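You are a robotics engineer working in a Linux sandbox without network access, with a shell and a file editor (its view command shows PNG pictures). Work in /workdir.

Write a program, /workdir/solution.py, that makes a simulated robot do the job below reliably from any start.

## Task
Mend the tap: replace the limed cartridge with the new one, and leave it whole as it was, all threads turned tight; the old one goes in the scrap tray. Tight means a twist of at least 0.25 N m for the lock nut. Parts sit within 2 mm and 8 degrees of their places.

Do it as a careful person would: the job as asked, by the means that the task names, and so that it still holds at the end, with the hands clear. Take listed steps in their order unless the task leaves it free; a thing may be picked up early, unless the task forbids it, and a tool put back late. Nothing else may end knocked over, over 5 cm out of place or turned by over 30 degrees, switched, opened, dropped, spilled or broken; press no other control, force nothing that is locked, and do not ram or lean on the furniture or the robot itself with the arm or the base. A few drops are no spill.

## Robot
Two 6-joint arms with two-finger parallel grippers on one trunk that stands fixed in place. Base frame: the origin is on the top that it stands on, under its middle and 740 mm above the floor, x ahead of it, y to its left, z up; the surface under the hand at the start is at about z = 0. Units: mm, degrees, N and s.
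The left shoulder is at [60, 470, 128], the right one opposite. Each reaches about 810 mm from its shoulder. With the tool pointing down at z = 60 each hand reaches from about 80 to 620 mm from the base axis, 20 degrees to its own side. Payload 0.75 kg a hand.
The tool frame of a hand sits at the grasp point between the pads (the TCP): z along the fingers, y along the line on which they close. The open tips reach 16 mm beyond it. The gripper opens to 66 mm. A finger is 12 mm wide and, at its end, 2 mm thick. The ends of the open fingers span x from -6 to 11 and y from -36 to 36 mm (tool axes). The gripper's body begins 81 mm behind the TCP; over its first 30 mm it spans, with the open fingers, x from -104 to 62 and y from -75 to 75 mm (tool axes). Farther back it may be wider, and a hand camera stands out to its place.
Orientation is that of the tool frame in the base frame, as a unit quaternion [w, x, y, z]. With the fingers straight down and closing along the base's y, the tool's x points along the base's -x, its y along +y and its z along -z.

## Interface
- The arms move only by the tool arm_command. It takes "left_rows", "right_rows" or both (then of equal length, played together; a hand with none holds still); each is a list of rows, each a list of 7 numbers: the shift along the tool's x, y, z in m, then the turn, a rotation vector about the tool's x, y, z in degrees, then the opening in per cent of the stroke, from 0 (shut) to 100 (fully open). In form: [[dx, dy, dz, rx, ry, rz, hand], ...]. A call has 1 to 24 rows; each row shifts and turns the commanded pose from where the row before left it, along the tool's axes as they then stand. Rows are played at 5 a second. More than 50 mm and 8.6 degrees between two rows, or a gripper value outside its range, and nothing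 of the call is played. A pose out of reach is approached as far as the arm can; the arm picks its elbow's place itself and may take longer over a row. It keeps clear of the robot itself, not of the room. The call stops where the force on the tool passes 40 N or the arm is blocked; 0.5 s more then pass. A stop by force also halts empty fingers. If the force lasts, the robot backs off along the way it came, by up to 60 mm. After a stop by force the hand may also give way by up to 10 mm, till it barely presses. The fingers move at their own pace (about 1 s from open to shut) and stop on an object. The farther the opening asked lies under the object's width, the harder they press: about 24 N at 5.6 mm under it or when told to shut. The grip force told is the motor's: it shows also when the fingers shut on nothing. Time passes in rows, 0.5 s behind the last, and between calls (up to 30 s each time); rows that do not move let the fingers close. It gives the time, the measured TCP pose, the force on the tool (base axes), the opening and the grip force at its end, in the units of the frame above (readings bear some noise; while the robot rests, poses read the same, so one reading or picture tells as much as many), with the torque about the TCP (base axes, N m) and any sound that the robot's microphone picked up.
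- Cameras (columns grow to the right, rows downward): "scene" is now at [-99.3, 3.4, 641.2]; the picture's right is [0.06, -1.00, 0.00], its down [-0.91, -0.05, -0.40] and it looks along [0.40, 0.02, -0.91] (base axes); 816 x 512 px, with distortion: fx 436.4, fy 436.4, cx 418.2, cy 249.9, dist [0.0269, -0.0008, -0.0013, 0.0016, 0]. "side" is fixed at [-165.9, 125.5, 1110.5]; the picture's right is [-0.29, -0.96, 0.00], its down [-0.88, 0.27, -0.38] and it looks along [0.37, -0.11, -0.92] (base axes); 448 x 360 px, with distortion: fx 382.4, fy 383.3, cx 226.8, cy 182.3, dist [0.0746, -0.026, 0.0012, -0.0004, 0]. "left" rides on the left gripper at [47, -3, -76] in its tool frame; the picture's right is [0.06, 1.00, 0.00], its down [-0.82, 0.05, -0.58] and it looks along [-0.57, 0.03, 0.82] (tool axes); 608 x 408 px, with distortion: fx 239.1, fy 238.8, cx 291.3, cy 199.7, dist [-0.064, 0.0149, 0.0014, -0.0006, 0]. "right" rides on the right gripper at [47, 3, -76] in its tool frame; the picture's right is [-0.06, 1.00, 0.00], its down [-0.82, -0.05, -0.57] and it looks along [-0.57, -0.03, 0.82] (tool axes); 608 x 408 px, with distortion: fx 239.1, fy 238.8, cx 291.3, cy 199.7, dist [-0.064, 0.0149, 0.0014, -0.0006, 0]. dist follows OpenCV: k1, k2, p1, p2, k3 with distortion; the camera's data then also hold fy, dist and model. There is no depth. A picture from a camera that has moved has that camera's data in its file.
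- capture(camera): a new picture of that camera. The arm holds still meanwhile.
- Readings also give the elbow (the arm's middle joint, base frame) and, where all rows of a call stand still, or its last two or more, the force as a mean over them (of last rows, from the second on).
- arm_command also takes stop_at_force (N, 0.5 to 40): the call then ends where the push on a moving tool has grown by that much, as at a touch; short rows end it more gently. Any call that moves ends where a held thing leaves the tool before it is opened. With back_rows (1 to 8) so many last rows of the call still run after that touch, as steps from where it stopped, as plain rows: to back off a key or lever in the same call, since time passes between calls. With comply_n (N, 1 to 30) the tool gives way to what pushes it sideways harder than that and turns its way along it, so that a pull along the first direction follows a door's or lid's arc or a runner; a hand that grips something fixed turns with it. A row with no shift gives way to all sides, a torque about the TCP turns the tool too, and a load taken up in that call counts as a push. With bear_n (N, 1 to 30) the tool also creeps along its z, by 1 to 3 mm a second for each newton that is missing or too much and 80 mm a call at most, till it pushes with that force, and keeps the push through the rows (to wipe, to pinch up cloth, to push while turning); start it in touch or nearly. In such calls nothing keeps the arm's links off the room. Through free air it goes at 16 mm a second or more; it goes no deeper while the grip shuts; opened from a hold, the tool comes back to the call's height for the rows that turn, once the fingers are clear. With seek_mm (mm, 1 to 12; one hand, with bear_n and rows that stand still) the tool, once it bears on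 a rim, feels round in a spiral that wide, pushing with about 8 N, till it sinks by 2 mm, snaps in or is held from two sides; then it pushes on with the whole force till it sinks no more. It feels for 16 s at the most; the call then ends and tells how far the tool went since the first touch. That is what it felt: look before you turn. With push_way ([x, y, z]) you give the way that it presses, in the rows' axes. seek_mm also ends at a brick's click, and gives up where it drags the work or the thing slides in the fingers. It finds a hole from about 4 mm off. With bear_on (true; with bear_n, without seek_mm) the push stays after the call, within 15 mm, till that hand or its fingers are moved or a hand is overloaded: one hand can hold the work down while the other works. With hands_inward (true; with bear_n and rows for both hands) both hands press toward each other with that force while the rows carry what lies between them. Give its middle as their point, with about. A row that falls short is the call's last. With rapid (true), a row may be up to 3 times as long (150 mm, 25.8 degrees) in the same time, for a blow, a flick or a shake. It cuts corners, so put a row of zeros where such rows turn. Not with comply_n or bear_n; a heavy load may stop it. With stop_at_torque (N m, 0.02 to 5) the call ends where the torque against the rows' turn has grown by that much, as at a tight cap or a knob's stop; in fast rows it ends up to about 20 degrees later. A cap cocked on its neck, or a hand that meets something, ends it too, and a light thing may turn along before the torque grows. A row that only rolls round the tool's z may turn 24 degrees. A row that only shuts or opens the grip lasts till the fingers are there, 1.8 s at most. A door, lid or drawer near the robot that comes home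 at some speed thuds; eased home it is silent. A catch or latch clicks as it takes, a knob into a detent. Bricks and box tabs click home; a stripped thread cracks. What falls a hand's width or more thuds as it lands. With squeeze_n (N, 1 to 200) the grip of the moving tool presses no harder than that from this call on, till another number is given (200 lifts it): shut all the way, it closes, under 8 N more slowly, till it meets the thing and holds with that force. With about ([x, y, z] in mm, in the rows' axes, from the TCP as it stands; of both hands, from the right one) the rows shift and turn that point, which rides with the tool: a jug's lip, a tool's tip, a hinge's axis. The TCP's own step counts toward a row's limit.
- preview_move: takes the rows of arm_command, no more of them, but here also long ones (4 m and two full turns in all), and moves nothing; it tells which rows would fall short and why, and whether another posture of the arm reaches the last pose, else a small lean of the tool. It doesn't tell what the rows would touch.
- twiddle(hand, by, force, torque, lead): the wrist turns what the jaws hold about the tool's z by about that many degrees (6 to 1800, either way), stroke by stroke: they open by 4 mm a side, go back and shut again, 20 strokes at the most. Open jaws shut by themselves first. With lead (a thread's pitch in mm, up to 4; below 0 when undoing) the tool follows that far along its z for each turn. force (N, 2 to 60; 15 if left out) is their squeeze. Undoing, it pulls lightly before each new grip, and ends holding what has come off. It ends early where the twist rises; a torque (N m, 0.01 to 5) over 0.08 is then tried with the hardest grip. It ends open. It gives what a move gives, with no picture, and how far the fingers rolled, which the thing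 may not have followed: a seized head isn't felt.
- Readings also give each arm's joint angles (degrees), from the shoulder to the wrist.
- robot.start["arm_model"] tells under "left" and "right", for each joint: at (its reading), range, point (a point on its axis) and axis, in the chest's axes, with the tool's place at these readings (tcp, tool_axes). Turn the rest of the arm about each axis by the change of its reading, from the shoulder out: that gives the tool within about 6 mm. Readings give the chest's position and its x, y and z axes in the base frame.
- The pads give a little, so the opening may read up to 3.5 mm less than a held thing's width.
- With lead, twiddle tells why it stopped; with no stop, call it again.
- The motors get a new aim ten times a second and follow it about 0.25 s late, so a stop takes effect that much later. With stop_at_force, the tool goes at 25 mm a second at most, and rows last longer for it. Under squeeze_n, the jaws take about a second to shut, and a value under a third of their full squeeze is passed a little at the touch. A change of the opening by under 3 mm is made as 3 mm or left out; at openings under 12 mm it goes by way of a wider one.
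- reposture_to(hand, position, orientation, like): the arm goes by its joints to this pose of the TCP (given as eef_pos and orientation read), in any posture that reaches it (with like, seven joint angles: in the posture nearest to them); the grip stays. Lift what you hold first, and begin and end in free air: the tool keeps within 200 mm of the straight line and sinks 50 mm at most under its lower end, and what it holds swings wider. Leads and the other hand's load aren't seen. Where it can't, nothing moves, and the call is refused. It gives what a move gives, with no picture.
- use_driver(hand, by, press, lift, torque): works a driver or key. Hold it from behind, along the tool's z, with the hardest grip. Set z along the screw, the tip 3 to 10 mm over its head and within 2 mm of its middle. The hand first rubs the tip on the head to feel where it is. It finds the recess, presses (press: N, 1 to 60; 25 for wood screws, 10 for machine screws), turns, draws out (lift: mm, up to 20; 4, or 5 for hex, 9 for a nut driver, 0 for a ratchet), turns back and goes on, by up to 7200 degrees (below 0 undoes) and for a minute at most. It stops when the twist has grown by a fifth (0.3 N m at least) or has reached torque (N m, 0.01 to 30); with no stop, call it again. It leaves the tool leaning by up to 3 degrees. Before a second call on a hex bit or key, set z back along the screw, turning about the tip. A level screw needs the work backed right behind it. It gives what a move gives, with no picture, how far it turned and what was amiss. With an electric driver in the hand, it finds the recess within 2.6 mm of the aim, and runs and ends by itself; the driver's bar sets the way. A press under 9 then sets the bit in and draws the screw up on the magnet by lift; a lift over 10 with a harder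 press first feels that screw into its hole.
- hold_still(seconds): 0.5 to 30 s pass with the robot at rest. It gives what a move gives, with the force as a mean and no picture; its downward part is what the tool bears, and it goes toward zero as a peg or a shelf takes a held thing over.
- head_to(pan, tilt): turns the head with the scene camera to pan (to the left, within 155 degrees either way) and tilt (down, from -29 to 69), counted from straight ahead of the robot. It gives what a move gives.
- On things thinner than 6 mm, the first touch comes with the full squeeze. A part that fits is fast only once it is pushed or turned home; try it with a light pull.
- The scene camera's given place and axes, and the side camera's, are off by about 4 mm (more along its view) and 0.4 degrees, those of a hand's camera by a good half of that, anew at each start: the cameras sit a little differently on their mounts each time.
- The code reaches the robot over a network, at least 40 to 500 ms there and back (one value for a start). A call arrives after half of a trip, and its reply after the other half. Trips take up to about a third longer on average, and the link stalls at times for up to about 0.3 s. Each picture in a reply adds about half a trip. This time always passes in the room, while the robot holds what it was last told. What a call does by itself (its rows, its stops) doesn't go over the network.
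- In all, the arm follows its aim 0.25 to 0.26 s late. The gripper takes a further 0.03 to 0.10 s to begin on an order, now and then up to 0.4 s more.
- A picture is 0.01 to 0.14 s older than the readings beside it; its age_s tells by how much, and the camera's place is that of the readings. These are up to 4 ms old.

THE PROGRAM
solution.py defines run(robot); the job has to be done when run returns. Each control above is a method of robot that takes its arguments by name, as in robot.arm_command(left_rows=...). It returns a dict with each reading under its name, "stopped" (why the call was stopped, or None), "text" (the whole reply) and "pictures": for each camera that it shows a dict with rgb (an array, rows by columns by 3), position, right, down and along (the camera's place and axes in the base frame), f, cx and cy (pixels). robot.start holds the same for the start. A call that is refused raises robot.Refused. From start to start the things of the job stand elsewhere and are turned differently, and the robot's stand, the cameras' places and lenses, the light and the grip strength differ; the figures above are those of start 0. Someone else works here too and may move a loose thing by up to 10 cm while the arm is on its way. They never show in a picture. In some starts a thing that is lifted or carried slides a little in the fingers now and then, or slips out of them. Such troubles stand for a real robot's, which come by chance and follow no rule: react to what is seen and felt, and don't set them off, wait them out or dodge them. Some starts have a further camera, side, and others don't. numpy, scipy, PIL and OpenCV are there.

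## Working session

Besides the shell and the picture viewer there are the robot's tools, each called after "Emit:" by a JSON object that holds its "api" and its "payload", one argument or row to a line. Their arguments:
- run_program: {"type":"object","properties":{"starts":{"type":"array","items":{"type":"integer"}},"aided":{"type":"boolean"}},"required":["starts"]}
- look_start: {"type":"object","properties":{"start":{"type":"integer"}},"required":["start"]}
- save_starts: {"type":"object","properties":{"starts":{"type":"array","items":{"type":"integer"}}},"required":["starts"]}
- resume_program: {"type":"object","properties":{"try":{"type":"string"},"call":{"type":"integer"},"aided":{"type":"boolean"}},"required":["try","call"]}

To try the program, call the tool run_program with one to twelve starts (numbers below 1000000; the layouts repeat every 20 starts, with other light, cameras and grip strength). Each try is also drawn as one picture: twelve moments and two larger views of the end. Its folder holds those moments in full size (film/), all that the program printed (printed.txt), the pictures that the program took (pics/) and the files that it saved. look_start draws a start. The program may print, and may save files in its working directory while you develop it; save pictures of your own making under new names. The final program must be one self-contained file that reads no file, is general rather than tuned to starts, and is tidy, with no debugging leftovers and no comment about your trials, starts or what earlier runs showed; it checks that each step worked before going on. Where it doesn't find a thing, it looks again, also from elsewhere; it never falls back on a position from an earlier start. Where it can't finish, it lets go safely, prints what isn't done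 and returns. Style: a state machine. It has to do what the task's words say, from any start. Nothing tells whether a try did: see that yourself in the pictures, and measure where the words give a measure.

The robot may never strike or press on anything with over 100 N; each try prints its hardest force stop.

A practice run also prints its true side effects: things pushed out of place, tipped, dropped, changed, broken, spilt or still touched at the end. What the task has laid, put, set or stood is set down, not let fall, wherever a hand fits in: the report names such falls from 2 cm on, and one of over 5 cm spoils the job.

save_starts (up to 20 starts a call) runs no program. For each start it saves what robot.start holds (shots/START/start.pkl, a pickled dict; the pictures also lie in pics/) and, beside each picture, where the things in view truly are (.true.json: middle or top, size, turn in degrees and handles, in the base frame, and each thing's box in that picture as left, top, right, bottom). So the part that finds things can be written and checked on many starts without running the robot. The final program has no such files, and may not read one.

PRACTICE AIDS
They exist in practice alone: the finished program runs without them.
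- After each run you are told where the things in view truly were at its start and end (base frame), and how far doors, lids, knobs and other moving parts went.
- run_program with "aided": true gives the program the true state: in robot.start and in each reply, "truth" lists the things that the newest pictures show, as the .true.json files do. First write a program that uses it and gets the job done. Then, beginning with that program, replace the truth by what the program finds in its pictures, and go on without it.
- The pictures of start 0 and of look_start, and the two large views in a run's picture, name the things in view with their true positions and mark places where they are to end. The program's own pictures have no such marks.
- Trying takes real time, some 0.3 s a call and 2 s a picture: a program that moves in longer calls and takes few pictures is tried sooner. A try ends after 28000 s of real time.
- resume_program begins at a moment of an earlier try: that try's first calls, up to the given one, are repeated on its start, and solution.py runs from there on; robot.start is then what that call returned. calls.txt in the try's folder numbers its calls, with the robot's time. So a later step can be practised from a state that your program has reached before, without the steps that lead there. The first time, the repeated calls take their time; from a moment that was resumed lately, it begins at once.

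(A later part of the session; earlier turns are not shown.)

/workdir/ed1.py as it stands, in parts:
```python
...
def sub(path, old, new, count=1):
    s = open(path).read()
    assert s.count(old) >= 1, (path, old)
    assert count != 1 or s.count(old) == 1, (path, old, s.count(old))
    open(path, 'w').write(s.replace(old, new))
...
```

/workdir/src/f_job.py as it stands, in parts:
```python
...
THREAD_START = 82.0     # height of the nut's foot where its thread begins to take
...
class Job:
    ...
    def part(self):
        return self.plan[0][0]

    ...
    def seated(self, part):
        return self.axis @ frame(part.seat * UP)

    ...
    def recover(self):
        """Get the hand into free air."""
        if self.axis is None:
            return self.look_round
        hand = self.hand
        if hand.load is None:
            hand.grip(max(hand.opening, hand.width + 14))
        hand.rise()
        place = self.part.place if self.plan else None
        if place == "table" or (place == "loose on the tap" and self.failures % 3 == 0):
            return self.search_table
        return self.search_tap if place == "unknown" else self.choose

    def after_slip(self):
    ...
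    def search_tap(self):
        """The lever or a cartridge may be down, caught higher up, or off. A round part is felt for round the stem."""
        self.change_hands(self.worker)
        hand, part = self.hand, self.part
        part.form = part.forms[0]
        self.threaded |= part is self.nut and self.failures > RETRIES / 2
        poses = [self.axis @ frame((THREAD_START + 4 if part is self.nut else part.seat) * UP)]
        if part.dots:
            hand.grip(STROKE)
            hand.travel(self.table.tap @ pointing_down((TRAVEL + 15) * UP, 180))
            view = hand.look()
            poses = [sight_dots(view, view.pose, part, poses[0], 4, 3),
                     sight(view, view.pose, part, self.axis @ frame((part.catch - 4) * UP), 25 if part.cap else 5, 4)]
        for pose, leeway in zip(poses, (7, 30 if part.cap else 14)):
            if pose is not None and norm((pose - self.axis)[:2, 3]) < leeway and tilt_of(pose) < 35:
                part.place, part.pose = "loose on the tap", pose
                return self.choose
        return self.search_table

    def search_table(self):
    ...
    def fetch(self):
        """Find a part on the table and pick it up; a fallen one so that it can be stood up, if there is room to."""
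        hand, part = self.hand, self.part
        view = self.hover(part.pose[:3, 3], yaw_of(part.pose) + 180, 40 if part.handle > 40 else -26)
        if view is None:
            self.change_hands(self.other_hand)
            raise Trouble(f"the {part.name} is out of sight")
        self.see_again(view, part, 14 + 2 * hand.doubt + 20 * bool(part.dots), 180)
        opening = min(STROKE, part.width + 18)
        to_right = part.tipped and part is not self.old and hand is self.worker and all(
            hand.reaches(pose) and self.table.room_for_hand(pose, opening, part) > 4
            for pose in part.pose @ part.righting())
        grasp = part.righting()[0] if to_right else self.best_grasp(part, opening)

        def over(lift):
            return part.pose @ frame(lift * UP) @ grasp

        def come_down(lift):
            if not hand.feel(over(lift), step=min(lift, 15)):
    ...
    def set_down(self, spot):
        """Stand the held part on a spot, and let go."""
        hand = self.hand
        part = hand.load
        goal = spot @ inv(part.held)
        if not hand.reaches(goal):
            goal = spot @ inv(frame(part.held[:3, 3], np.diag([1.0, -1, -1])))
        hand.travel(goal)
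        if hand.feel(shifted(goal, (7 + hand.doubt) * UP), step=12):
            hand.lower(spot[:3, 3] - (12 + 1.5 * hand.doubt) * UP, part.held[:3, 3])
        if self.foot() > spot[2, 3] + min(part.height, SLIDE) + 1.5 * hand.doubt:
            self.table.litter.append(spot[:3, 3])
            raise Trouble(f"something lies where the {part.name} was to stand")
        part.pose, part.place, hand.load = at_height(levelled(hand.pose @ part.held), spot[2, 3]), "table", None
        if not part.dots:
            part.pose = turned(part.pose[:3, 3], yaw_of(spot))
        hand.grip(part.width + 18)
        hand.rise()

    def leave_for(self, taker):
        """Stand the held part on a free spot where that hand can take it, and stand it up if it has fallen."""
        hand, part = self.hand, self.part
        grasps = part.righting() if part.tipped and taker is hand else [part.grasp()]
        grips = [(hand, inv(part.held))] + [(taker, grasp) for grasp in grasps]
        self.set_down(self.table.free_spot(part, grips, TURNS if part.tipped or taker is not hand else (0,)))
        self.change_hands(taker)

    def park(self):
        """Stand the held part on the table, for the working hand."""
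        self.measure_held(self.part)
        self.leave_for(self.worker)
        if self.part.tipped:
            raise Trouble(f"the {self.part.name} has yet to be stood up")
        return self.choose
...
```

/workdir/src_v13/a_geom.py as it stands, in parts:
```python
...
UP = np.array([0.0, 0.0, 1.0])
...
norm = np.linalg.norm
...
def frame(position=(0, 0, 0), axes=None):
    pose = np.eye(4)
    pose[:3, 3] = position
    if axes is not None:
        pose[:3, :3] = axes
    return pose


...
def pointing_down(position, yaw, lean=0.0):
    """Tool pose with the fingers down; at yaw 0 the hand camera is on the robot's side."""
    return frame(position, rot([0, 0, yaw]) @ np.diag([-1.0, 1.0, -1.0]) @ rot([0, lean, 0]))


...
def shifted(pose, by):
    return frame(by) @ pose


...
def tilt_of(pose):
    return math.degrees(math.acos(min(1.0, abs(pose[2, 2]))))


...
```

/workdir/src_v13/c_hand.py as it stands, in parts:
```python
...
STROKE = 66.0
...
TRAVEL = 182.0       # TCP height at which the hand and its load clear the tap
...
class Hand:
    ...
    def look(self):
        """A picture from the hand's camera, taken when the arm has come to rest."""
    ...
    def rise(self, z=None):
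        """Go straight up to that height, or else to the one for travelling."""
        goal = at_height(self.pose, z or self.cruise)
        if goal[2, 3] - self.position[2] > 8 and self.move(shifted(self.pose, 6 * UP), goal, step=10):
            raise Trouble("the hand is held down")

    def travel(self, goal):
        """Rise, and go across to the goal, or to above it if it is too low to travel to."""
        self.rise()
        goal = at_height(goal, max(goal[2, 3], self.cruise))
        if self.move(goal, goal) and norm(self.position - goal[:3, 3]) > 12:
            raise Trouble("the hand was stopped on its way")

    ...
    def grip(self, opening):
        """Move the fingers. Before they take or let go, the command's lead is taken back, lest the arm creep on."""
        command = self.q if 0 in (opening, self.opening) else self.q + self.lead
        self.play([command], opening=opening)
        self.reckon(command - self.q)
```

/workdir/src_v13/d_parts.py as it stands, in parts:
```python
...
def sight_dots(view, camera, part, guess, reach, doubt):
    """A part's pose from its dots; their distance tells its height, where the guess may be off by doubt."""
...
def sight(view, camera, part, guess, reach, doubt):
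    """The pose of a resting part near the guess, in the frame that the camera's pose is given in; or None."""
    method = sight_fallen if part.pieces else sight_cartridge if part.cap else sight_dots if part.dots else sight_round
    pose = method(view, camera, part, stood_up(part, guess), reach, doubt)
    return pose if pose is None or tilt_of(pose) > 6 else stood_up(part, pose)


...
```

```bash
cd /workdir && cat t76.py; cat x_any.py; cat tail_dev.py; cat build.py; cat lg.sh; cat ed1.py
```

```text
import pickle, sys, glob, numpy as np, re, os
exec(open('solution.py').read())
np.set_printoptions(suppress=True,precision=1,linewidth=200)
parts={p.name:p for p in tap_parts()}
for f in sorted(glob.glob('runs/*/out.txt')):
    L=open(f,errors='ignore').read().split('\n')
    for i,l in enumerate(L):
        m=re.match(r'== search_tap (\w+ cartridge)',l)
        if not m: continue
        for l2 in L[i+1:i+8]:
            m2=re.match(r'\s+\[(\d+)\] LOOK(.*)',l2)
            if m2:
                sn=os.path.dirname(f)+f'/snap_{int(m2[1]):03d}.pkl'
                if not os.path.exists(sn): break
                s=pickle.load(open(sn,'rb')); v=View(s['pic'],s['pose']); v.hide_fingers(s['mount'],s['width'])
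                p=parts[m[1]]
                r=sight(v,v.pose,p.forms[1],s['axis']@frame(p.catch*UP),25,4)
                if r is not None or '820' in f: print(sn[5:],m2[2],'->',None if r is None else ((r-s['axis'])[:3,3],round(yaw_of(r)),round(tilt_of(r))))
                else: print('.',end='')
                break
# practice only: lets chosen parts go at a random row of their way
import random
ANY = dict(rng=None, left={})
CARRIES = [('lever','table'),('dome cover','table'),('lock nut','table'),('pressure ring','table'),('limed cartridge','tray'),('new cartridge','tap'),('pressure ring','tap'),('lock nut','tap'),('dome cover','tap'),('lever','tap')]
_send2 = Hand.send
def send2(h, rows, **o):
    if h.load is not None and JOB.plan and 'bear_n' not in o and 'opening' not in o:
        if ANY['rng'] is None:
            ANY['rng'] = rng = random.Random(int(JOB.axis[0, 3] * 1000) + SEED)
            if not RESUME: ANY['left'] = {c: rng.randint(1, 30) for c in rng.sample(CARRIES, COUNT)}
        key = (h.load.name, JOB.plan[0][1])
        if key in ANY['left']:
            k = ANY['left'][key]
            if k <= len(rows):
                del ANY['left'][key]; w = 100 * min(66, h.width + 5) / 66
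                rs = [[*map(float, r), 0.0 if i < k else w] for i, r in enumerate(rows[:k + 2])][:22]
                h.read(h.robot.arm_command(**{f'{h.side}_rows': rs + [[0] * 6 + [w]] * 2}))
                h.lead = h.felt_lead(); log('!! DROP', h.load.name, pp(h.pose))
                raise Slip(f'dropped {key} at {rel(h.position).round()}')
            ANY['left'][key] -= len(rows)
    return _send2(h, rows, **o)
Hand.send = send2
SEED, COUNT = 0, 3


# ================================================================ development harness
import pickle, time, traceback, os
np.set_printoptions(suppress=True, linewidth=220, precision=2)
_out = None
def log(*a):
    global _out
    if _out is None: _out = open('out.txt', 'w')
    print(*a, file=_out, flush=True)
USUAL = ('stopped','text','time','truth','pictures','chest position','chest axes','head pan, tilt','arm_model')
class Spy:
    def __init__(s, r, n=0): s.r = r; s.n = n; s.start = r.start; s.Refused = r.Refused; s.truth = {}; s.last = r.start
    def __getattr__(s, k):
        f = getattr(s.r, k)
        def g(**a):
            s.n += 1; r = f(**a); s.last = r
            for t in r.get('truth') or []: s.truth[t['name']] = t
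            return r
        return g
JOB = None
Part.__setstate__ = lambda s, d: s.__dict__.update(d)
def rel(p):
    return p if JOB is None or JOB.axis is None else p - JOB.axis[:3, 3]
def pp(T, absolute=False):
    if T is None: return None
    return f"{(T[:3,3] if absolute else rel(T[:3,3])).round(1)}{np.degrees(T[:2,2]).round(1)} y{yaw_of(T):.1f}".replace('  ',' ').replace('  ',' ').replace('[ ','[').replace(' ]',']')
_send = Hand.send
def send(h, rows, **o):
    try:
        return _send(h, rows, **o)
    finally:
        ex = {k: v for k, v in h.reply.items() if k not in USUAL and not k.startswith(('left_', 'right_')) and 'joints allow' not in k}
        oo = ' '.join(f"{k.replace('stop_at_','s')}={v:g}" for k, v in o.items() if np.isscalar(v))
        log(f" [{h.robot.n}] {h.side[0]}{len(rows)} {oo} {pp(h.pose)} F={h.force.round(0).astype(int)} Mz={h.moment[2]} w={h.width}", (h.reply['stopped'] or '').replace('stopped in ','STOP ')[:60], str(ex or '')[:200])
Hand.send = send
_look = Hand.look
def look(h):
    v = _look(h); r = h.robot.last; pic = r['pictures'][h.side]; n = h.robot.n
    pickle.dump(dict(pic=pic, pose=v.pose, tool=h.pose, mount=h.mount, q=h.q, width=h.width, truth=r.get('truth'), axis=JOB.axis, side=h.side), open(f'snap_{n:03d}.pkl', 'wb'))
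    cv2.imwrite(f'snap_{n:03d}.png', pic['rgb'][:, :, ::-1]); v.n = n
    log(f"  [{n}] LOOK", *[f"{t['name']}={rel(np.array(t.get('centre', t.get('top')))).round(1)}/{t.get('yaw')}/t{t.get('tilt')}" for t in r.get('truth') or [] if JOB.plan and t['name'].replace('tap ', '') == JOB.part.name.replace('new ', '')])
    return v
Hand.look = look
def spy_on(name, tell):
    f = globals()[name]
    def g(*a, **k):
        r = f(*a, **k); log('     ', name, tell(f, a, k, r))
        if name.startswith('sight_') and hasattr(a[0], 'n'):
            with open('sights.pkl', 'ab') as o: pickle.dump((name, a[0].n, a[1], (a[2].name, a[2].tipped), a[3:], k, r), o)
        return r
    globals()[name] = g
spy_on('sight_dots', lambda f, a, k, r: f"{a[2].name}: {pp(r, a[1] is not a[0].pose)}")
spy_on('sight_round', lambda f, a, k, r: f"{a[2].name}: {pp(r, a[1] is not a[0].pose)} {getattr(sight_round, 'info', '')}")
spy_on('sight_cartridge', lambda f, a, k, r: f"{a[2].name}: {pp(r, a[1] is not a[0].pose)} {getattr(sight_cartridge, 'info', '')}")
spy_on('sight_fallen', lambda f, a, k, r: f"{a[2].name}: {pp(r, a[1] is not a[0].pose)} {getattr(sight_fallen, 'info', '')}")
spy_on('identify', lambda f, a, k, r: r[0] and f"tipped {r[0].tipped}/{r[0].edge} {pp(r[1])}")
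_new_things = Table.new_things
def new_things(t, before, view, part):
    r = _new_things(t, before, view, part); log('      new_things', rel(r)[:, :2].round().astype(int).tolist())
    pickle.dump((before.pic, view.pic, [(p.place, p.pose, p.forms.index(p.form)) for p in JOB.parts], t.tap, t.leaflet, t.tray, JOB.parts.index(part), JOB.robot.last.get('truth')), open(f'scene_{JOB.robot.n}.pkl', 'wb'))
    return r
Table.new_things = new_things
_view = View.__init__
def view_init(v, picture, pose=None):
    _view(v, picture, pose)
    if pose is None: v.pic = picture
View.__init__ = view_init
spy_on('something_in', lambda f, a, k, r: f"{r} {getattr(something_in, 'area', '')}")
spy_on('find_tray', lambda f, a, k, r: pp(r))
spy_on('find_blue_cartridge', lambda f, a, k, r: f"{None if r is None else rel(r)} {getattr(find_blue_cartridge, 'score', '')}")
spy_on("calibrate", lambda f, a, k, r: f"{len(a[1])} {r[0]:.2f} {pp(r[3], True)} off={r[1]}")
def checkpoint(job):
    spy = job.robot
    job.robot = None; job.__dict__.pop('look_round', None)
    for h in job.hands: h.robot = None
    scene, job.scene = job.scene, job.scene.pic
    pickle.dump((spy.n, job), open(f'ck_{spy.n:03d}.pkl', 'wb'))
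    job.robot, job.scene = spy, scene
    for h in job.hands: h.robot = spy
def traced(name):
    f = getattr(Job, name)
    def g(job, *a):
        log(f"== {name} {job.part.name if job.plan else ''} (call {job.robot.n}, t={job.hand.reply['time']:.0f})")
        if name in CHECKPOINTS and job.plan: job.resume_at = name; checkpoint(job)
        try:
            return f(job, *a)
        except Exception as e:
            log('!! TROUBLE', type(e).__name__, e)
            if not isinstance(e, Trouble): log(traceback.format_exc())
            raise
    setattr(Job, name, g)
CHECKPOINTS = ('recover', 'pull', 'unscrew', 'fetch', 'scrap', 'fit', 'tighten', 'turn_over', 'search_table')
for name in CHECKPOINTS + ('park', 'push_over', 'after_slip', 'search_tap', 'check_tray', 'inspect', 'square_stem', 'look_round', 'survey', 'finish', 'give_up'):
    if hasattr(Job, name): traced(name)
Job.g = lambda s: None
class Loader(pickle.Unpickler):
    def find_class(s, m, n):
        return globals()[n] if n in ('Job', 'Hand', 'Part', 'Form', 'Table', 'Kinematics', 'View') else super().find_class(m, n)
def run(robot):
    global JOB
    import sys, types
    if __name__ not in sys.modules or not hasattr(sys.modules[__name__], 'Job'):
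        m = types.ModuleType(__name__); m.__dict__.update(globals()); sys.modules[__name__] = m
    if RESUME:
        n, JOB = Loader(open(RESUME, 'rb')).load(); JOB.robot = Spy(robot, n); JOB.scene = View(JOB.scene)
        for h in JOB.hands: h.robot = JOB.robot
        for a, b in zip(JOB.parts, tap_parts()):
            a.form, a.forms, a.seat, a.catch, a.slack = b.forms[a.forms.index(a.form)], b.forms, b.seat, b.catch, b.slack
        JOB.look_round = getattr(JOB, JOB.resume_at)
        JOB.__dict__.setdefault("scrapper", JOB.worker)
        EXTRA(JOB)
    else:
        JOB = Job(Spy(robot))
    JOB.run()
def EXTRA(job): pass
"""build.py final | dev [checkpoint] [extra.py]"""
import sys,glob,os
src=open('/workdir/header.txt').read()+''.join(open(f).read() for f in sorted(glob.glob('/workdir/'+os.environ.get('SRC','src')+'/*.py')))
if sys.argv[1]=='dev':
    ck=os.path.abspath(sys.argv[2]) if len(sys.argv)>2 and sys.argv[2]!='-' else None
    src+=open('/workdir/tail_dev.py').read()+f'RESUME = {ck!r}\n'
    if len(sys.argv)>3: src+=open(sys.argv[3]).read()
compile(src,'solution.py','exec')
open('/workdir/solution.py','w').write(src)
#!/bin/bash
# lg.sh run start [pattern-from] [lines]: brief log
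if [ -z "$2" ]; then for f in /workdir/runs/$1_*/out.txt; do echo "## $f"; grep -a '^==\|^!!' $f | sed 's/== //g;s/(call //g;s/, t=.*//;s/pressure //;s/ cover//;s/lock //;s/ cartridge//;s/TROUBLE Trouble//' | cut -c1-90 | tr '\n' ';' ; echo; done
else awk -v p="$3" '$0 ~ p {f=1} f' /workdir/runs/$1_start$2/out.txt | head -${4:-60} | cut -c1-${5:-175}; fi
import re
def sub(path, old, new, count=1):
    s = open(path).read()
    assert s.count(old) >= 1, (path, old)
    assert count != 1 or s.count(old) == 1, (path, old, s.count(old))
    open(path, 'w').write(s.replace(old, new))
H, J, P, T = 'src/c_hand.py', 'src/f_job.py', 'src/d_parts.py', 'src/e_table.py'
```

```bash
cd /workdir && ./lg.sh 079 | grep -A1 -E '832|820' | cut -c1-2200; ./lg.sh 079 832 'call 12[0-9]|call 13[0-9]' 90 150 | sed 's/  */ /g;s/{.*//'; ls runs/079_start832/ck_* runs/079_start820/ck_* | xargs -n1 basename | tr '\n' ' '
```

```text
## /workdir/runs/079_start820/out.txt
look_round lever 0;survey lever 0;pull lever 25;park lever 33;pull dome 47;park dome 57;unscrew nut 68;pull nut 109;park nut 120;pull ring 131;park ring 145;!! DROP ring [49.6 -120.6 125.2][0.2 0.1] y-179.7;!! TROUBLE Slip dropped ('ring', 'table') at [  50. -121.  125.];after_slip ring 149;search_table ring 152;pull limed 160;!! DROP limed [-2.2 1.9 182.6][-0.3 0.1] y-179.9;!! TROUBLE Slip dropped ('limed', 'tray') at [ -2.   2. 183.];after_slip limed 169;search_tap limed 172;search_table limed 176;!!  the limed is not to be found;recover limed 278;search_tap limed 279;search_table limed 283;!!  the limed is not to be found;recover limed 413;search_tap limed 414;search_table limed 418;!!  the limed is not to be found;recover limed 584;search_tap limed 585;search_table limed 589;!!  the limed is not to be found;recover limed 774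;search_tap limed 775;search_table limed 779;!!  the limed is not to be found;recover limed 941;search_tap limed 942;search_table limed 946;!!  the limed is not to be found;recover limed 1094;search_tap limed 1095;search_table limed 1099;!!  the limed is not to be found;recover limed 1252;search_tap limed 1253;search_table limed 1257;!!  the limed is not to be found;recover limed 1424;search_tap limed 1425;search_table limed 1429;!!  the limed is not to be found;recover limed 1616;search_tap limed 1617;search_table limed 1621;!!  the limed is not to be found;recover limed 1799;search_tap limed 1800;search_table limed 1804;!!  the limed is not to be found;give_up limed 1951;
--
## /workdir/runs/079_start832/out.txt
look_round lever 0;survey lever 0;pull lever 26;park lever 34;pull dome 46;park dome 55;!! DROP dome [98.5 205.8 183.5][0.5 -0.8] y180.0;!! TROUBLE Slip dropped ('dome', 'table') at [ 99. 206. 184.];after_slip dome 58;search_table dome 61;unscrew nut 69;pull nut 109;park nut 117;pull ring 128;!! DROP ring [-1.4 1.6 141.6][-0.5 0.8] y180.0;!! TROUBLE Slip dropped ('ring', 'table') at [ -1.   2. 142.];after_slip ring 138;search_tap ring 141;pull ring 141;!!  the fingers missed the ring;recover ring 151;pull ring 153;!!  the fingers missed the ring;recover ring 163;search_table ring 165;pull limed 269;!!  the fingers missed the limed;recover limed 277;pull limed 279;!!  the fingers missed the limed;recover limed 285;pull limed 287;!!  the fingers missed the limed;recover limed 293;pull limed 295;!!  the fingers missed the limed;recover limed 301;pull limed 303;!!  the fingers missed the limed;recover limed 309;pull limed 311;!!  the fingers missed the limed;recover limed 317;pull limed 319;!!  the fingers missed the limed;recover limed 326;pull limed 328;!!  the fingers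 missed the limed;recover limed 334;pull limed 336;!!  the fingers missed the limed;recover limed 342;pull limed 344;!!  the fingers missed the limed;recover limed 350;pull limed 352;!!  the fingers missed the limed;recover limed 358;pull limed 360;!!  the fingers missed the limed;give_up limed 367;
== pull pressure ring (call 128, t=222)
 [129] l20 [-0.2 1.4 155.9][0.4 0.7] y179.9 F=[-1 5 -1] Mz=-0.09 w=64.8 
 [131] LOOK pressure ring=[ 5.3 -0.5 100. ]/-90.0/t0
 sight_dots limed cartridge: [-0.6 -0. 53.3][0. 0.] y-0.7
 [132] l1 opening=52 [0.4 1. 156.7][0.4 0.7] y179.9 F=[-2 5 -1] Mz=-0.02 w=51.4 
 [133] l1 [-1.1 -0.2 150.7][0.1 0.1] y179.9 F=[0 0 2] Mz=0.05 w=51.4 
 [134] l4 sforce=12 [-1.5 -0.9 119.3][-0.1 0.] y179.9 F=[-1 -2 2] Mz=0.07 w=51.4 
 [135] l2 [-1.6 1.1 116.][-0.3 0.5] y179.9 F=[-1 1 1] Mz=0.04 w=51.4 
 [136] l2 [-1.5 1.1 114.8][-0.4 0.6] y179.9 F=[0 1 2] Mz=-0.05 w=51.4 
 [137] l1 opening=0 [-1.3 0.6 114.8][-0.3 0.5] y179.9 F=[ 1 -1 1] Mz=0.01 w=33.9 
!! DROP pressure ring [-1.4 1.6 141.6][-0.5 0.8] y180.0
!! TROUBLE Slip dropped ('pressure ring', 'table') at [ -1. 2. 142.]
== after_slip pressure ring (call 138, t=238)
 [139] l1 opening=0 [-2.7 -1.8 142.9][-0.5 0.1] y179.8 F=[ 0 -2 0] Mz=0.0 w=12.9 
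 [140] l1 opening=40 [-2.5 -1. 142.9][-0.4 0.4] y179.8 F=[-1 2 -1] Mz=0.04 w=39.9 
 [141] l6 [-2.1 -1.1 195.2][-0.6 0.7] y179.8 F=[ 0 -1 -4] Mz=-0.03 w=39.9 
== search_tap pressure ring (call 141, t=242)
== pull pressure ring (call 141, t=242)
 [142] l4 [-0.2 -1.3 160.2][0. -0.1] y179.6 F=[0 0 2] Mz=0.08 w=39.9 
 [144] LOOK pressure ring=[ 5.9 3.5 115. ]/-100.0/t29
 sight_dots limed cartridge: [6.2 -14.7 54.4][0. 0.] y-86.2
 [145] l1 opening=52 [0.3 -1. 159.1][0.1 -0.] y179.7 F=[ 0 -2 2] Mz=-0.04 w=52.1 
 [146] l1 [-1.9 1.3 147.6][0.1 0.1] y-179.8 F=[ 1 -1 2] Mz=-0.09 w=52.1 
 [147] l4 sforce=12 [-2.7 -0.2 121.3][-0.1 0.1] y180.0 F=[1 0 2] Mz=0.1 w=52.1 
 [148] l2 [-2.5 -0.2 119.][0. -0.] y179.8 F=[ 1 -1 2] Mz=0.1 w=52.1 
 [149] l2 [-2.1 -0.7 116.1][0.2 -0.2] y179.7 F=[ 0 -1 3] Mz=0.1 w=52.1 
 [150] l2 [-1.6 -1.1 114.6][0.2 -0.3] y179.7 F=[0 0 3] Mz=0.09 w=52.1 
 [151] l1 opening=0 [0. 1.4 113.8][0.2 0.1] y179.9 F=[0 2 1] Mz=0.02 w=30.8 
!! TROUBLE Trouble the fingers missed the pressure ring
== recover pressure ring (call 151, t=253)
 [152] l1 opening=44.8 [0.3 0.1 113.9][0.4 -0.3] y179.9 F=[0 0 0] Mz=0.05 w=44.8 
 [153] l8 [0.2 0.2 179.6][0.2 -0.2] y179.9 F=[ 0 1 -3] Mz=0.04 w=44.8 
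== pull pressure ring (call 153, t=257)
 [154] l3 [-0.1 0.3 159.][0.1 -0.] y-179.9 F=[1 0 2] Mz=-0.07 w=44.8 
 [156] LOOK pressure ring=[ 5.9 1.5 115. ]/-99.0/t21
 sight_dots limed cartridge: None
 [157] l1 opening=52 [-0.7 0.3 158.1][-0.1 0.] y-179.9 F=[-1 0 1] Mz=0.04 w=51.8 
 [158] l8 [-0.2 -0.9 151.1][-0. -0.2] y-135.4 F=[ 0 -1 2] Mz=-0.09 w=51.8 
 [159] l4 sforce=12 [-0.9 -0.8 120.3][0.2 0.2] y-134.8 F=[1 0 2] Mz=-0.08 w=51.8 
 [160] l2 [-2.1 -0.4 118.4][0. 0.2] y-134.8 F=[ 1 -2 3] Mz=-0.06 w=51.8 
 [161] l2 [-1.6 -1. 115.8][0. 0.2] y-134.8 F=[1 0 2] Mz=-0.03 w=51.8 
 [162] l2 [-2.1 -0.4 113.8][-0. 0.2] y-134.8 F=[1 0 2] Mz=-0.03 w=51.8 
 [163] l1 opening=0 [-2.6 -0.2 114.][-0.2 0.3] y-134.8 F=[-2 2 0] Mz=0.05 w=30.8 
!! TROUBLE Trouble the fingers missed the pressure ring
== recover pressure ring (call 163, t=270)
 [164] l1 opening=44.8 [-1.9 0.2 114.1][0. 0.4] y-134.8 F=[ 0 -1 1] Mz=0.0 w=44.8 
 [165] l8 [-2.7 0.4 180.1][-0.3 0.4] y-134.7 F=[-1 0 -2] Mz=-0.02 w=44.8 
== search_table pressure ring (call 165, t=273)
 [166] l1 opening=66 [-2. -0.1 181.2][-0.1 0.3] y-134.7 F=[ 0 0 -2] Mz=0.0 w=65.8 
 [167] l13 [55.5 143.1 183.1][-0.3 -0.7] y179.5 F=[ 4 -4 1] Mz=0.08 w=65.8 
 [169] LOOK pressure ring=[ 5.9 -0.5 100. ]/-97.0/t0
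 sight_dots lever: [16.9 143.8 0.1][0. 0.] y-0.2
 identify tipped 0/0 [16.9 143.8 0.1][0. 0.] y-0.2
 [170] l1 opening=66 [55.2 143.5 182.9][-0.4 -0.7] y179.5 F=[ 4 -3 1] Mz=0.05 w=65.8 
 [171] l13 [32. 180.4 182.3][0.2 -0.2] y-110.8 F=[ 3 -3 1] Mz=-0.07 w=65.8 
 [173] LOOK pressure ring=[ 5.9 -0.5 100. ]/-97.0/t0
 sight_dots lever: [16.6 144.4 0.2][0. 0.] y0.8
 identify tipped 0/0 [16.6 144.4 0.2][0. 0.] y0.8
 [174] l1 opening=66 [31.8 180.9 182.1][0.2 -0.1] y-110.7 F=[ 3 -2 1] Mz=-0.06 w=65.8 
 [175] l14 [109.1 152.9 180.1][-0.4 0.1] y-179.8 F=[-3 0 -2] Mz=0.06 w=65.8 
 [177] LOOK pressure ring=[ 5.9 -0.5 100. ]/-97.0/t0
 sight_round dome cover: [68.8 151.3 -2.9][-0. -0.1] y0.0 
 sight_fallen dome cover: None 
 sight_round dome cover: None 
 identify tipped 0/0 [68.7 151.2 -2.9][0. 0.] y0.0
 [178] l1 opening=66 [109.6 152.9 180.4][-0.3 0.] y-179.8 F=[-2 2 -1] Mz=0.07 w=65.8 
 [179] l15 [60.2 126.7 182.3][0.3 0.] y-109.8 F=[ 4 -3 2] Mz=-0.12 w=65.8 
 [181] LOOK pressure ring=[ 5.9 -0.5 100. ]/-97.0/t0
 sight_round dome cover: [70. 151.1 -0.6][-0. -0.1] y0.0 
 sight_fallen dome cover: None 
 sight_round dome cover: None 
 identify tipped 0/0 [69.9 151. -0.6][0. 0.] y0.0
 [182] l1 opening=66 [59.5 126.7 182.2][0.3 -0.] y-109.9 F=[ 4 -3 1] Mz=-0.07 w=65.8 
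 [183] l13 [145.4 271. 181.][-0.5 -0.4] y-149.9 F=[-4 0 -1] Mz=0.06 w=65.8 
 [185] LOOK pressure ring=[ 5.9 -0.5 100. ]/-97.0/t0
 sight_round lock nut: [110.7 251.8 -2.7][-0. -0.] y-0.1 
 sight_fallen lock nut: None 
 sight_round lock nut: None 
 identify tipped 0/0 [110.7 251.7 -2.7][0. 0.] y-0.1
 [186] l1 opening=66 [146.2 271.2 181.4][-0.3 -0.5] y-149.8 F=[-3 0 -1] Mz=0.09 w=65.8 
 [187] l10 [102.8 228.7 182.6][0.3 0.] y-110.2 F=[4 0 0] Mz=-0.11 w=65.8 
 [189] LOOK pressure ring=[ 5.9 -0.5 100. ]/-97.0/t0
 sight_round lock nut: [111.9 252. -1.7][0. -0.] y-0.1 
 sight_fallen lock nut: None 
 sight_round lock nut: None 
 identify tipped 0/0 [111.9 252. -1.7][0. 0.] y-0.1
 [190] l1 opening=66 [102.5 228.8 182.5][0.3 0.1] y-110.1 F=[3 0 0] Mz=-0.06 w=65.8 
 [191] l11 [-115.5 88.2 179.2][0.8 0.6] y-179.9 F=[-1 3 -2] Mz=0.06 w=65.8 
 [193] LOOK
 sight_cartridge new cartridge: [-156.1 96.1 -0.7][-0.1 -0.5] y179.5 
ck_025.pkl ck_047.pkl ck_068.pkl ck_109.pkl ck_1094.pkl ck_1099.pkl ck_1252.pkl ck_1257.pkl ck_131.pkl ck_1424.pkl ck_1429.pkl ck_152.pkl ck_160.pkl ck_1616.pkl ck_1621.pkl ck_176.pkl ck_1799.pkl ck_1804.pkl ck_278.pkl ck_283.pkl ck_413.pkl ck_418.pkl ck_584.pkl ck_589.pkl ck_774.pkl ck_779.pkl ck_941.pkl ck_946.pkl ck_026.pkl ck_046.pkl ck_061.pkl ck_069.pkl ck_109.pkl ck_128.pkl ck_141.pkl ck_151.pkl ck_153.pkl ck_163.pkl ck_165.pkl ck_269.pkl ck_277.pkl ck_279.pkl ck_285.pkl ck_287.pkl ck_293.pkl ck_295.pkl ck_301.pkl ck_303.pkl ck_309.pkl ck_311.pkl ck_317.pkl ck_319.pkl ck_326.pkl ck_328.pkl ck_334.pkl ck_336.pkl ck_342.pkl ck_344.pkl ck_350.pkl ck_352.pkl ck_358.pkl ck_360.pkl 
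```

```bash
cd /workdir && sed -n 1,150p src/d_parts.py
```

```text
# ---------------------------------------------------------------- the parts and how they look

QUARTER_TURN = ((0, 42, 40), (0, 42, -50))
LEAN_OVER = ((0, 42, 0), (0, 42, -50))
# The wrist swings the lever's handle under its hub; standing on the handle's end, it then turns on in the fingers.
LEVER_FLIP = ((0, 105, 40), (0, 105, -70), (0, 80, -70), (21, 64, -50), (36, 45, -30), (45, 24, -10), (45, 24, -36))


def pads_at(x, z, lean, turn=0.0):
    """The tool's pose in a part's frame, from the place of the middle between its pads."""
    return pointing_down([x, 0, z], 180 + turn, lean) @ frame(-PADS)


@dataclass(eq=False)
class Form:
    """A part as it rests one way up. Its frame is under its middle; upright and in place, it lies as the tap's does."""

    name: str
    radius: float
    height: float
    grip: float              # height of the TCP over its foot when it is held
    width: float             # what the gripper reads then
    shape: tuple = None      # its outer wall, and the circles of its bore from the top down, as (radius, height)
    cap: tuple = None        # the wall of a narrower cap on top, which has a square stem between the dots
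    dots: tuple = None       # distance and height of its red and blue dot; the red one is towards y
    pieces: list = None      # if it has neither shape nor dots: the corners of its convex pieces
    handle: float = 0.0      # how far along x a handle or stem stands out
    tipped: int = 0          # how far it has tipped over
    swing: tuple = ()        # the way of the pads, as (x, z, lean), that turns it back,
    becomes: int = 0         # and which of the part's forms it has then
    edge: int = 0            # if it stands on its edge: the side of y that its foot faces, and that the pads swing to

    def grasp(self, turn=0.0, lean=0.0):
        """The tool's pose in the part's frame, with the part in the middle of the pads."""
        return pads_at(0, self.grip - PADS[2], lean, turn)

    def station(self, x, z, lean):
        """The tool's pose in the part's frame at a station of its swing."""
        if self.edge:
            return frame([0, self.edge * x, z], rot([self.edge * lean, 0, 0])) @ pads_at(0, 0, 0)
        return pads_at(x, z, lean)

    def righting(self):
        """The tool's poses from taking a fallen part to standing it down again."""
        (_, _, first), (x, _, last) = self.swing[0], self.swing[-1]
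        return [self.grasp(0, first), *itertools.starmap(self.station, self.swing), self.station(x, 22, last)]

    def footprint(self):
        handle = [[x, y, 15.0] for x in np.linspace(0, self.handle, 7) for y in (-9, 9)]
        return np.vstack([circle(self.radius, 0.0, 12), handle])


class Part:
    """A part of the tap: where it is, and in which of its forms. The first of them is the upright one."""

    def __init__(self, seat, catch, slack, *forms, place="tap"):
        self.forms, self.form = forms, forms[0]
        self.seat = seat      # height of its foot when it is in place
        self.catch = catch    # height of its foot where it may catch on the way there
        self.slack = slack    # this close to its seat, there is nothing more for it to catch on
        self.place = place    # tap, loose on the tap, hand, table, tray or unknown
        self.pose = None      # in the base frame, when it is not in a hand
        self.held = None      # in the tool frame, when it is

    def __getattr__(self, name):
        return getattr(self.form, name)


def lathed(wall):
    return np.vstack([circle(radius, height, 32) for radius, height in wall])


def on_its_side(name, width, middle, *walls):
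    """The form of a turned part that lies on its first wall, with that height of it over the frame's origin."""
    radius = max(walls[0])[0]
    pose = frame(radius * UP, rot([0, -90, 0])) @ frame(-middle * UP)
    return Form(name, radius, 2 * radius, radius + 11, width, pieces=[apply(pose, lathed(wall)) for wall in walls],
                handle=middle - walls[-1][-1][1], tipped=90, swing=QUARTER_TURN)


def on_its_edge(name, radius, thickness, pieces, side, handle=0.0, dip=0.0):
    """The form of a disc that stands on its rim with its foot to that side of y, and a handle's end on the table."""
    pose = frame(radius * UP, rot([0, -dip, 0]) @ rot([90 * side, 0, 0])) @ frame(-thickness / 2 * UP)
    return Form(name, radius, 2 * radius, radius + 14, thickness, pieces=[apply(pose, piece) for piece in pieces],
                handle=handle, tipped=90, swing=LEAN_OVER, edge=side)


def cup_forms(name, radius, height, grip, width, wall, bore, hollow):
    """The forms of a part that is open below; hollow is its bore as seen from there."""
    overturned = [(r, height - z) for r, z in wall], hollow
    return (Form(name, radius, height, grip, width, (wall, bore)), on_its_side(name, width, height / 2, wall),
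            Form(name, radius, height, height / 2 + 11, width, overturned, tipped=180, swing=QUARTER_TURN, becomes=1))


def cartridge_forms(name, grip):
    body, cap, stem = [(17.5, 4.5), (17.5, 40.5), (16.5, 41.5)], [(12.05, 41.5), (12.05, 61.55)], [(5, 61.55), (5, 80)]
    return (Form(name, 17.5, 80, grip, 22.6, (body, []), cap, dots=(16, 61.55)),
            on_its_side(name, 34, 23, body, cap, stem))


def lever_forms(name):
    hub = lathed([(22, 0), (22, 20), (19, 23), (10, 26)])
    handle = [[x, y, z + up] for x, half, z in ((-20, 8.5, 17), (-89, 9.5, 28)) for y in (-half, half) for up in (0, 5)]
    overturned = frame(26 * UP, rot([0, -184, 0]))
    pieces = [apply(overturned, hub), apply(overturned, handle)]
    return (Form(name, 22, 33, 20.5, 43, dots=(9.88, 26.5), handle=-90),
            Form(name, 22, 28, 25, 43, pieces=pieces, handle=90, tipped=180, swing=LEVER_FLIP),
            *(on_its_edge(name, 22, 26, [hub, handle], side, -90, 8) for side in (1, -1)))


def ring_forms(name):
    wall, bore = [(17.25, 0), (17.25, 8.7)], [(12.6, 8.7), (12.6, 0)]
    return Form(name, 17.5, 9, 19.5, 34, (wall, bore)), on_its_edge(name, 17.25, 8.7, [lathed(wall)], 1)


def tap_parts():
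    """Lever, dome cover, lock nut, pressure ring, limed cartridge and new cartridge."""
    dome = ([(26.85, 0), (26.5, 28.4), (25.6, 31.3), (24.8, 33.8), (23.3, 35.7)],
            [(12.9, 39.2), (12.9, 32.3), (24.75, 0)], [(24.75, 39), (12.9, 6.7)])
    nut = [(23.7, 0), (23.7, 29), (22.7, 30)], [(12.66, 30), (20.85, 0)], [(20.85, 30), (12.66, 4)]
    return [Part(115.7, 133, 7.0, *lever_forms("lever")),
            Part(76.4, 108, 4.5, *cup_forms("dome cover", 27, 39, 31, 53, *dome)),
            Part(78, 90, 4.5, *cup_forms("lock nut", 24, 30, 24, 47, *nut)),
            Part(95, 114.6, 4.5, *ring_forms("pressure ring")),
            Part(54, 87, 2.5, *cartridge_forms("limed cartridge", 65)),
            Part(54, 87, 2.5, *cartridge_forms("new cartridge", 64), place="table")]


def flat_grid(centre, half, pitch):
    """Points of a level square round the centre; x goes with the columns and y with the rows."""
    span = np.arange(-half, half + pitch / 2, pitch)
    x, y = np.meshgrid(span, span)
    return np.stack([x, y, 0 * x], -1) + centre


DOT_RADIUS = 2.15
STEM_HALF = 4.2


def tinted_spots(view, camera, grid, shiny=False):
    """For red and for blue: that tint on a level grid, and its dot-sized blobs as (strength, row, column).

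    On a matt face the tint is weighed against the light there; on a shiny one, dark and bright are only reflections.
    """
    pixels = view.project(grid, camera)
    red, green, blue = (sample(part, pixels) + 4 for part in (view.red, view.green, view.blue))
    tints = np.array([red - np.maximum(green, blue), blue - np.maximum(red, green)])
    tints /= 3 * np.median(view.grey) if shiny else red + green + blue
```

```bash
cd /workdir && cp -r src src_v14 && python3 - <<'E'
from ed1 import *
sub(J, '''        hand = self.hand
        if hand.load is None:
            hand.grip(max(hand.opening, hand.width + 14))
        hand.rise()
        place = self.part.place if self.plan else None
        if place == "table" or (place == "loose on the tap" and self.failures % 3 == 0):
            return self.search_table
        return self.search_tap if place == "unknown" else self.choose
''', '''        hand, pinched = self.hand, self.hand.width
        if hand.load is None:
            hand.grip(max(hand.opening, pinched + 14))
        hand.rise()
        place = self.part.place if self.plan else None
        if place == "table" or (place == "loose on the tap" and self.may_be_off(self.part, pinched)):
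            return self.search_table
        return self.search_tap if place == "unknown" else self.choose

    def may_be_off(self, part, pinched):
        """Whether to look elsewhere for a part missed on the tap; later if the fingers felt something in its place."""
        bare = part.dots or abs(pinched - self.parts[self.parts.index(part) + 1].width) < 2
        return self.failures % (3 if bare else 6) == 0
''')
sub(J, '''        poses = [self.axis @ frame((THREAD_START + 4 if part is self.nut else part.seat) * UP)]
        if part.dots:
            hand.grip(STROKE)
            hand.travel(self.table.tap @ pointing_down((TRAVEL + 15) * UP, 180))
            view = hand.look()
            poses = [sight_dots(view, view.pose, part, poses[0], 4, 3),
                     sight(view, view.pose, part, self.axis @ frame((part.catch - 4) * UP), 25 if part.cap else 5, 4)]
        for pose, leeway in zip(poses, (7, 30 if part.cap else 14)):
            if pose is not None and norm((pose - self.axis)[:2, 3]) < leeway and tilt_of(pose) < 35:
                part.place, part.pose = "loose on the tap", pose
                return self.choose
        return self.search_table
''', '''        if not part.dots:
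            foot = THREAD_START + 4 if part is self.nut else part.seat
            part.place, part.pose = "loose on the tap", self.axis @ frame(foot * UP)
            return self.choose
        hand.grip(STROKE)
        hand.travel(self.table.tap @ pointing_down((TRAVEL + 15) * UP, 180))
        view, caught = hand.look(), self.axis @ frame((part.catch - 4) * UP)
        poses = (sight_dots(view, view.pose, part, self.seated(part), 4, 3),
                 sight(view, view.pose, part, caught, 25 if part.cap else 5, 4))
        for pose, leeway in zip(poses, (7, 30 if part.cap else 14)):
            if pose is not None and norm((pose - self.axis)[:2, 3]) < leeway and tilt_of(pose) < 35:
                part.place, part.pose = "loose on the tap", pose
                return self.choose
        across = sight(view, view.pose, part.forms[1], shifted(caught, 4 * UP), 25, 4) if part.cap else None
        if across is None or self.failures % 3 == 0:
            return self.search_table
        part.form, part.place, part.pose = part.forms[1], "table", across
        return self.fetch
''')
sub(J, '''"""The lever or a cartridge may be down, caught higher up, or off. A round part is felt for round the stem."""''',
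 '''"""The lever or a cartridge may be down, caught higher up, across the mouth or off. The rest is felt for."""''')
sub(J, '''        to_right = part.tipped and part is not self.old and hand is self.worker and all(
''', '''        to_right = part.tipped and part is not self.old and hand is self.worker and part.pose[2, 3] < 30 and all(
''')
E
sed -n 1,194p src/e_table.py | sed -n 95,194p; grep -n "def sight(" -A16 src/d_parts.py; grep -n "def sight_fallen" -A45 src/d_parts.py
```

```text
class Table:
    """What stands on the table, and where there is room."""

    def __init__(self, tap, leaflet, tray, parts, shoulders):
        self.tap, self.leaflet, self.tray, self.parts = tap, leaflet, tray, parts
        self.shoulders = shoulders
        self.litter = []

    def blocks(self, without):
        """The things as boxes: pose, half sides, rounding, height, and how far they lean back for each mm of it."""
        top = max([91.0] + [part.seat + part.height for part in self.parts if part.place == "tap"])
        yield self.tap, PLATE_HALF, 0, 11, 0
        yield self.tap, (0, 0), 28, top, 0
        yield self.tap @ frame([-57, 0, 0]), (52, 0), 11, 72, 0
        yield self.leaflet @ frame([100, 0, 0]), (100, LEAFLET_HALF + 8), 0, 270, 0.5
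        yield frame(), (0, 0), 52, 75, 0
        yield frame(), (0, 0), 34, 700, 0
        for shoulder in self.shoulders:
            yield frame(shoulder * [1, 1, 0]), (0, 0), 100, 130, 0
        for place in self.litter:
            yield frame(place), (0, 0), 25, 40, 0
        if without != "tray":
            yield self.tray, np.subtract(TRAY_HALF, 10), 10, TRAY_RIM, 0
        for part in self.parts:
            if part is not without and part.place == "table":
                yield levelled(part.pose), (0, 0), part.radius + 18 * bool(part.cap), part.height, 0
                if part.handle:
                    yield part.pose @ frame([part.handle / 2, 0, 0]), (abs(part.handle) / 2, 9), 0, part.height, 0

    def gap(self, points, without=None):
        """How far each point is from the nearest thing."""
        gaps = []
        for pose, half, rounding, height, lean in self.blocks(without):
            local = apply(inv(at_height(pose, 0)), points)
            local[..., 0] -= lean * local[..., 2]
            gaps.append(np.maximum(box_distance(local, half) - rounding, local[..., 2] - height))
        return np.min(gaps, axis=0)

    def is_near(self, places, margin=0.0):
        """Which places are on the part of the table that the work is done on; what stands beyond it is not known."""
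        local = apply(inv(self.tap), places)
        return (norm(local[..., :2], axis=-1) < WORK_AREA - margin) & (local[..., 0] < WORK_DEPTH - margin)

    def is_free_for(self, part, form, pose):
        """Whether a part in that form could be there, and is not another thing mistaken for it."""
        spine = apply(at_height(pose, 15), np.linspace([0, 0, 0], [form.handle, 0, 0], 4))
        return self.is_near(spine[0]) and self.gap(spine, part).min() > -8

    def hide_known(self, view, without):
        """Mark in a picture what shows the things that are known."""
        pixels = np.stack(np.meshgrid(np.arange(0, view.width, 2), np.arange(0, view.height, 2)), -1)
        foot, eye = view.on_level(pixels, 0.0, view.pose), view.pose[:3, 3]
        gap = np.min([self.gap(foot + (eye - foot) * z / eye[2], without) for z in (3, 16, 30, 50, 70, 90, 115)], 0)
        view.free &= cv2.resize((gap > 3).reshape(pixels.shape[:2]).astype(np.uint8), view.free.shape[::-1])

    def new_things(self, before, view, without):
        """Places where a picture shows an unknown thing that the one before did not; the clearest first."""
        self.hide_known(view, without)
        old, new = (norm(np.dstack(each.slopes(0.8)), axis=2) for each in (before, view))
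        fresh = np.clip(new - cv2.dilate(old, np.ones((3, 3))) - 0.15, 0, 0.5) * cv2.erode(view.free, np.ones((5, 5)))
        grid = flat_grid(self.tap[:3, 3] + 15 * UP, WORK_AREA, 2)
        score = blurred(sample(fresh, view.project(grid)) * view.shows(view.project(grid)), 6) * self.is_near(grid)
        peaks = (score == cv2.dilate(score, np.ones((35, 35)))) & (score > 0.015)
        return grid[peaks][np.argsort(-score[peaks])[:6]]

    def room_round(self, part, level, shift=0):
        """How far a part, or the part shifted, is from its nearest neighbour at that level."""
        return self.gap(apply(part.pose, circle(part.radius, level, 24)) + shift, part).min()

    def way_out(self, part, level):
        return max(map(unit, range(0, 360, 15)), key=lambda way: self.room_round(part, level, 12 * way))

    def room_for_hand(self, pose, opening, without=None):
        return self.gap(apply(pose, hand_points(opening)), without).min()

    def free_spot(self, part, grips, turns=(0,)):
        """Where to stand a part so that each (hand, tool pose on the part) gets at it; turns are from the tap's."""
        spots = flat_grid(self.tap[:3, 3] * [0.5, 1, 0] + [120, 0, 0], 360, 12).reshape(-1, 3)
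        cost = norm(spots - self.tap[:3, 3], axis=1)
        for hand in (grips[0][0], grips[-1][0]):
            reach = norm((spots - hand.arm.shoulder)[:, :2], axis=1)
            cost += 1.5 * np.maximum(0, reach - 430) + 3 * np.maximum(0, 270 - reach) + 1e4 * (reach > 590)
        before_leaflet = -apply(inv(self.leaflet), spots)[:, 0]
        cost += 2 * np.maximum(0, 220 - norm(spots, axis=1)) + np.maximum(0, 110 - before_leaflet)
        cost += np.maximum(0, 150 - spots[:, 0])
        keep = (cost < 1e4) & (spots[:, 0] > 60) & self.is_near(spots, MOVED) & (self.gap(spots, part) > part.radius)
        spots, cost = spots[keep], cost[keep]
        ways = [turned((0, 0, 0), yaw_of(self.tap) + turn) for turn in turns]
        hands = np.vstack([apply(grip, hand_points(part.width + 18)) for _, grip in grips])
        around, room = (np.array([self.gap(apply(way, points) + spots[:, None], part).min(1) for way in ways])
                        for points in (part.footprint(), hands))
        room = np.minimum(around - 6, room)
        cost = cost + 5 * np.maximum(0, 32 - room) + 3 * np.maximum(0, 55 - around) + 0.1 * np.abs(turns)[:, None]
        for way, k in np.argwhere(room > 8)[np.argsort(cost[room > 8])]:
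            pose = shifted(ways[way], spots[k])
            if all(hand.reaches(pose @ grip) for hand, grip in grips):
                return pose
        raise Trouble(f"there is no room for the {part.name}")
429:def sight(view, camera, part, guess, reach, doubt):
430-    """The pose of a resting part near the guess, in the frame that the camera's pose is given in; or None."""
431-    method = sight_fallen if part.pieces else sight_cartridge if part.cap else sight_dots if part.dots else sight_round
432-    pose = method(view, camera, part, stood_up(part, guess), reach, doubt)
433-    return pose if pose is None or tilt_of(pose) > 6 else stood_up(part, pose)
434-
435-
436-def identify(view, forms, guess, doubt):
437-    """Which of a part's forms rests round about the guess, and its pose; or None twice. The lever's dots settle it."""
438-    found = [(0.0, None, None)]
439-    for form in forms:
440-        pose = sight(view, view.pose, form, guess, 60 if form.pieces else 110, doubt)
441-        if pose is not None and form.dots and not form.cap:
442-            return form, pose
443-        if pose is not None and looks_like(view, view.pose, form, pose):
444-            score = outline_scores(view, view.pose, form, pose, np.zeros((1, 3)))[0]
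445-            found.append((score + (form.tipped == 180) * (0.04 if form.pieces else 0.1), form, pose))
405:def sight_fallen(view, camera, part, guess, reach, doubt):
406-    """The pose of a part that lies on its side or on its back, turned any way."""
407-    def likeliest(centre, within):
408-        scored = sorted(fallen_guesses(view, shifted(local, -centre), part, within), key=lambda entry: -entry[0])
409-        scored = [(score, shifted(pose, centre)) for score, pose in scored]
410-        return [(score, pose) for score, pose in scored if looks_like(view, local, part, pose)][:4]
411-
412-    local, best = inv(guess) @ camera, (0.0, None)
413-    guesses = likeliest(np.zeros(3), reach)
414-    if guesses and reach > 20:
415-        guesses = likeliest(guesses[0][1][:3, 3], 14)
416-    for score, pose in guesses:
417-        if score > min(0.46, 0.2 + reach / 150):
418-            pose, share = fit_outline(view, local, part, pose, np.array([4, 4, doubt + 1, 0.3, 2, 8]))
419-            if share > 0.55 and share + score > best[0]:
420-                best = share + score, guess @ pose
421-    return best[1]
422-
423-
424-def stood_up(part, pose):
425-    """The pose of a part that is turned upright about its grip."""
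426-    return turned(apply(pose, part.grip * UP) - part.grip * UP, yaw_of(pose))
427-
428-
429-def sight(view, camera, part, guess, reach, doubt):
430-    """The pose of a resting part near the guess, in the frame that the camera's pose is given in; or None."""
431-    method = sight_fallen if part.pieces else sight_cartridge if part.cap else sight_dots if part.dots else sight_round
432-    pose = method(view, camera, part, stood_up(part, guess), reach, doubt)
433-    return pose if pose is None or tilt_of(pose) > 6 else stood_up(part, pose)
434-
435-
436-def identify(view, forms, guess, doubt):
437-    """Which of a part's forms rests round about the guess, and its pose; or None twice. The lever's dots settle it."""
438-    found = [(0.0, None, None)]
439-    for form in forms:
440-        pose = sight(view, view.pose, form, guess, 60 if form.pieces else 110, doubt)
441-        if pose is not None and form.dots and not form.cap:
442-            return form, pose
443-        if pose is not None and looks_like(view, view.pose, form, pose):
444-            score = outline_scores(view, view.pose, form, pose, np.zeros((1, 3)))[0]
445-            found.append((score + (form.tipped == 180) * (0.04 if form.pieces else 0.1), form, pose))
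446-    return max(found, key=lambda entry: entry[0])[1:]
447-
448-
449-def agree(form, pose, other, doubt):
450-    """Whether two sightings of a part show it at the same place, and turned the same way."""
```

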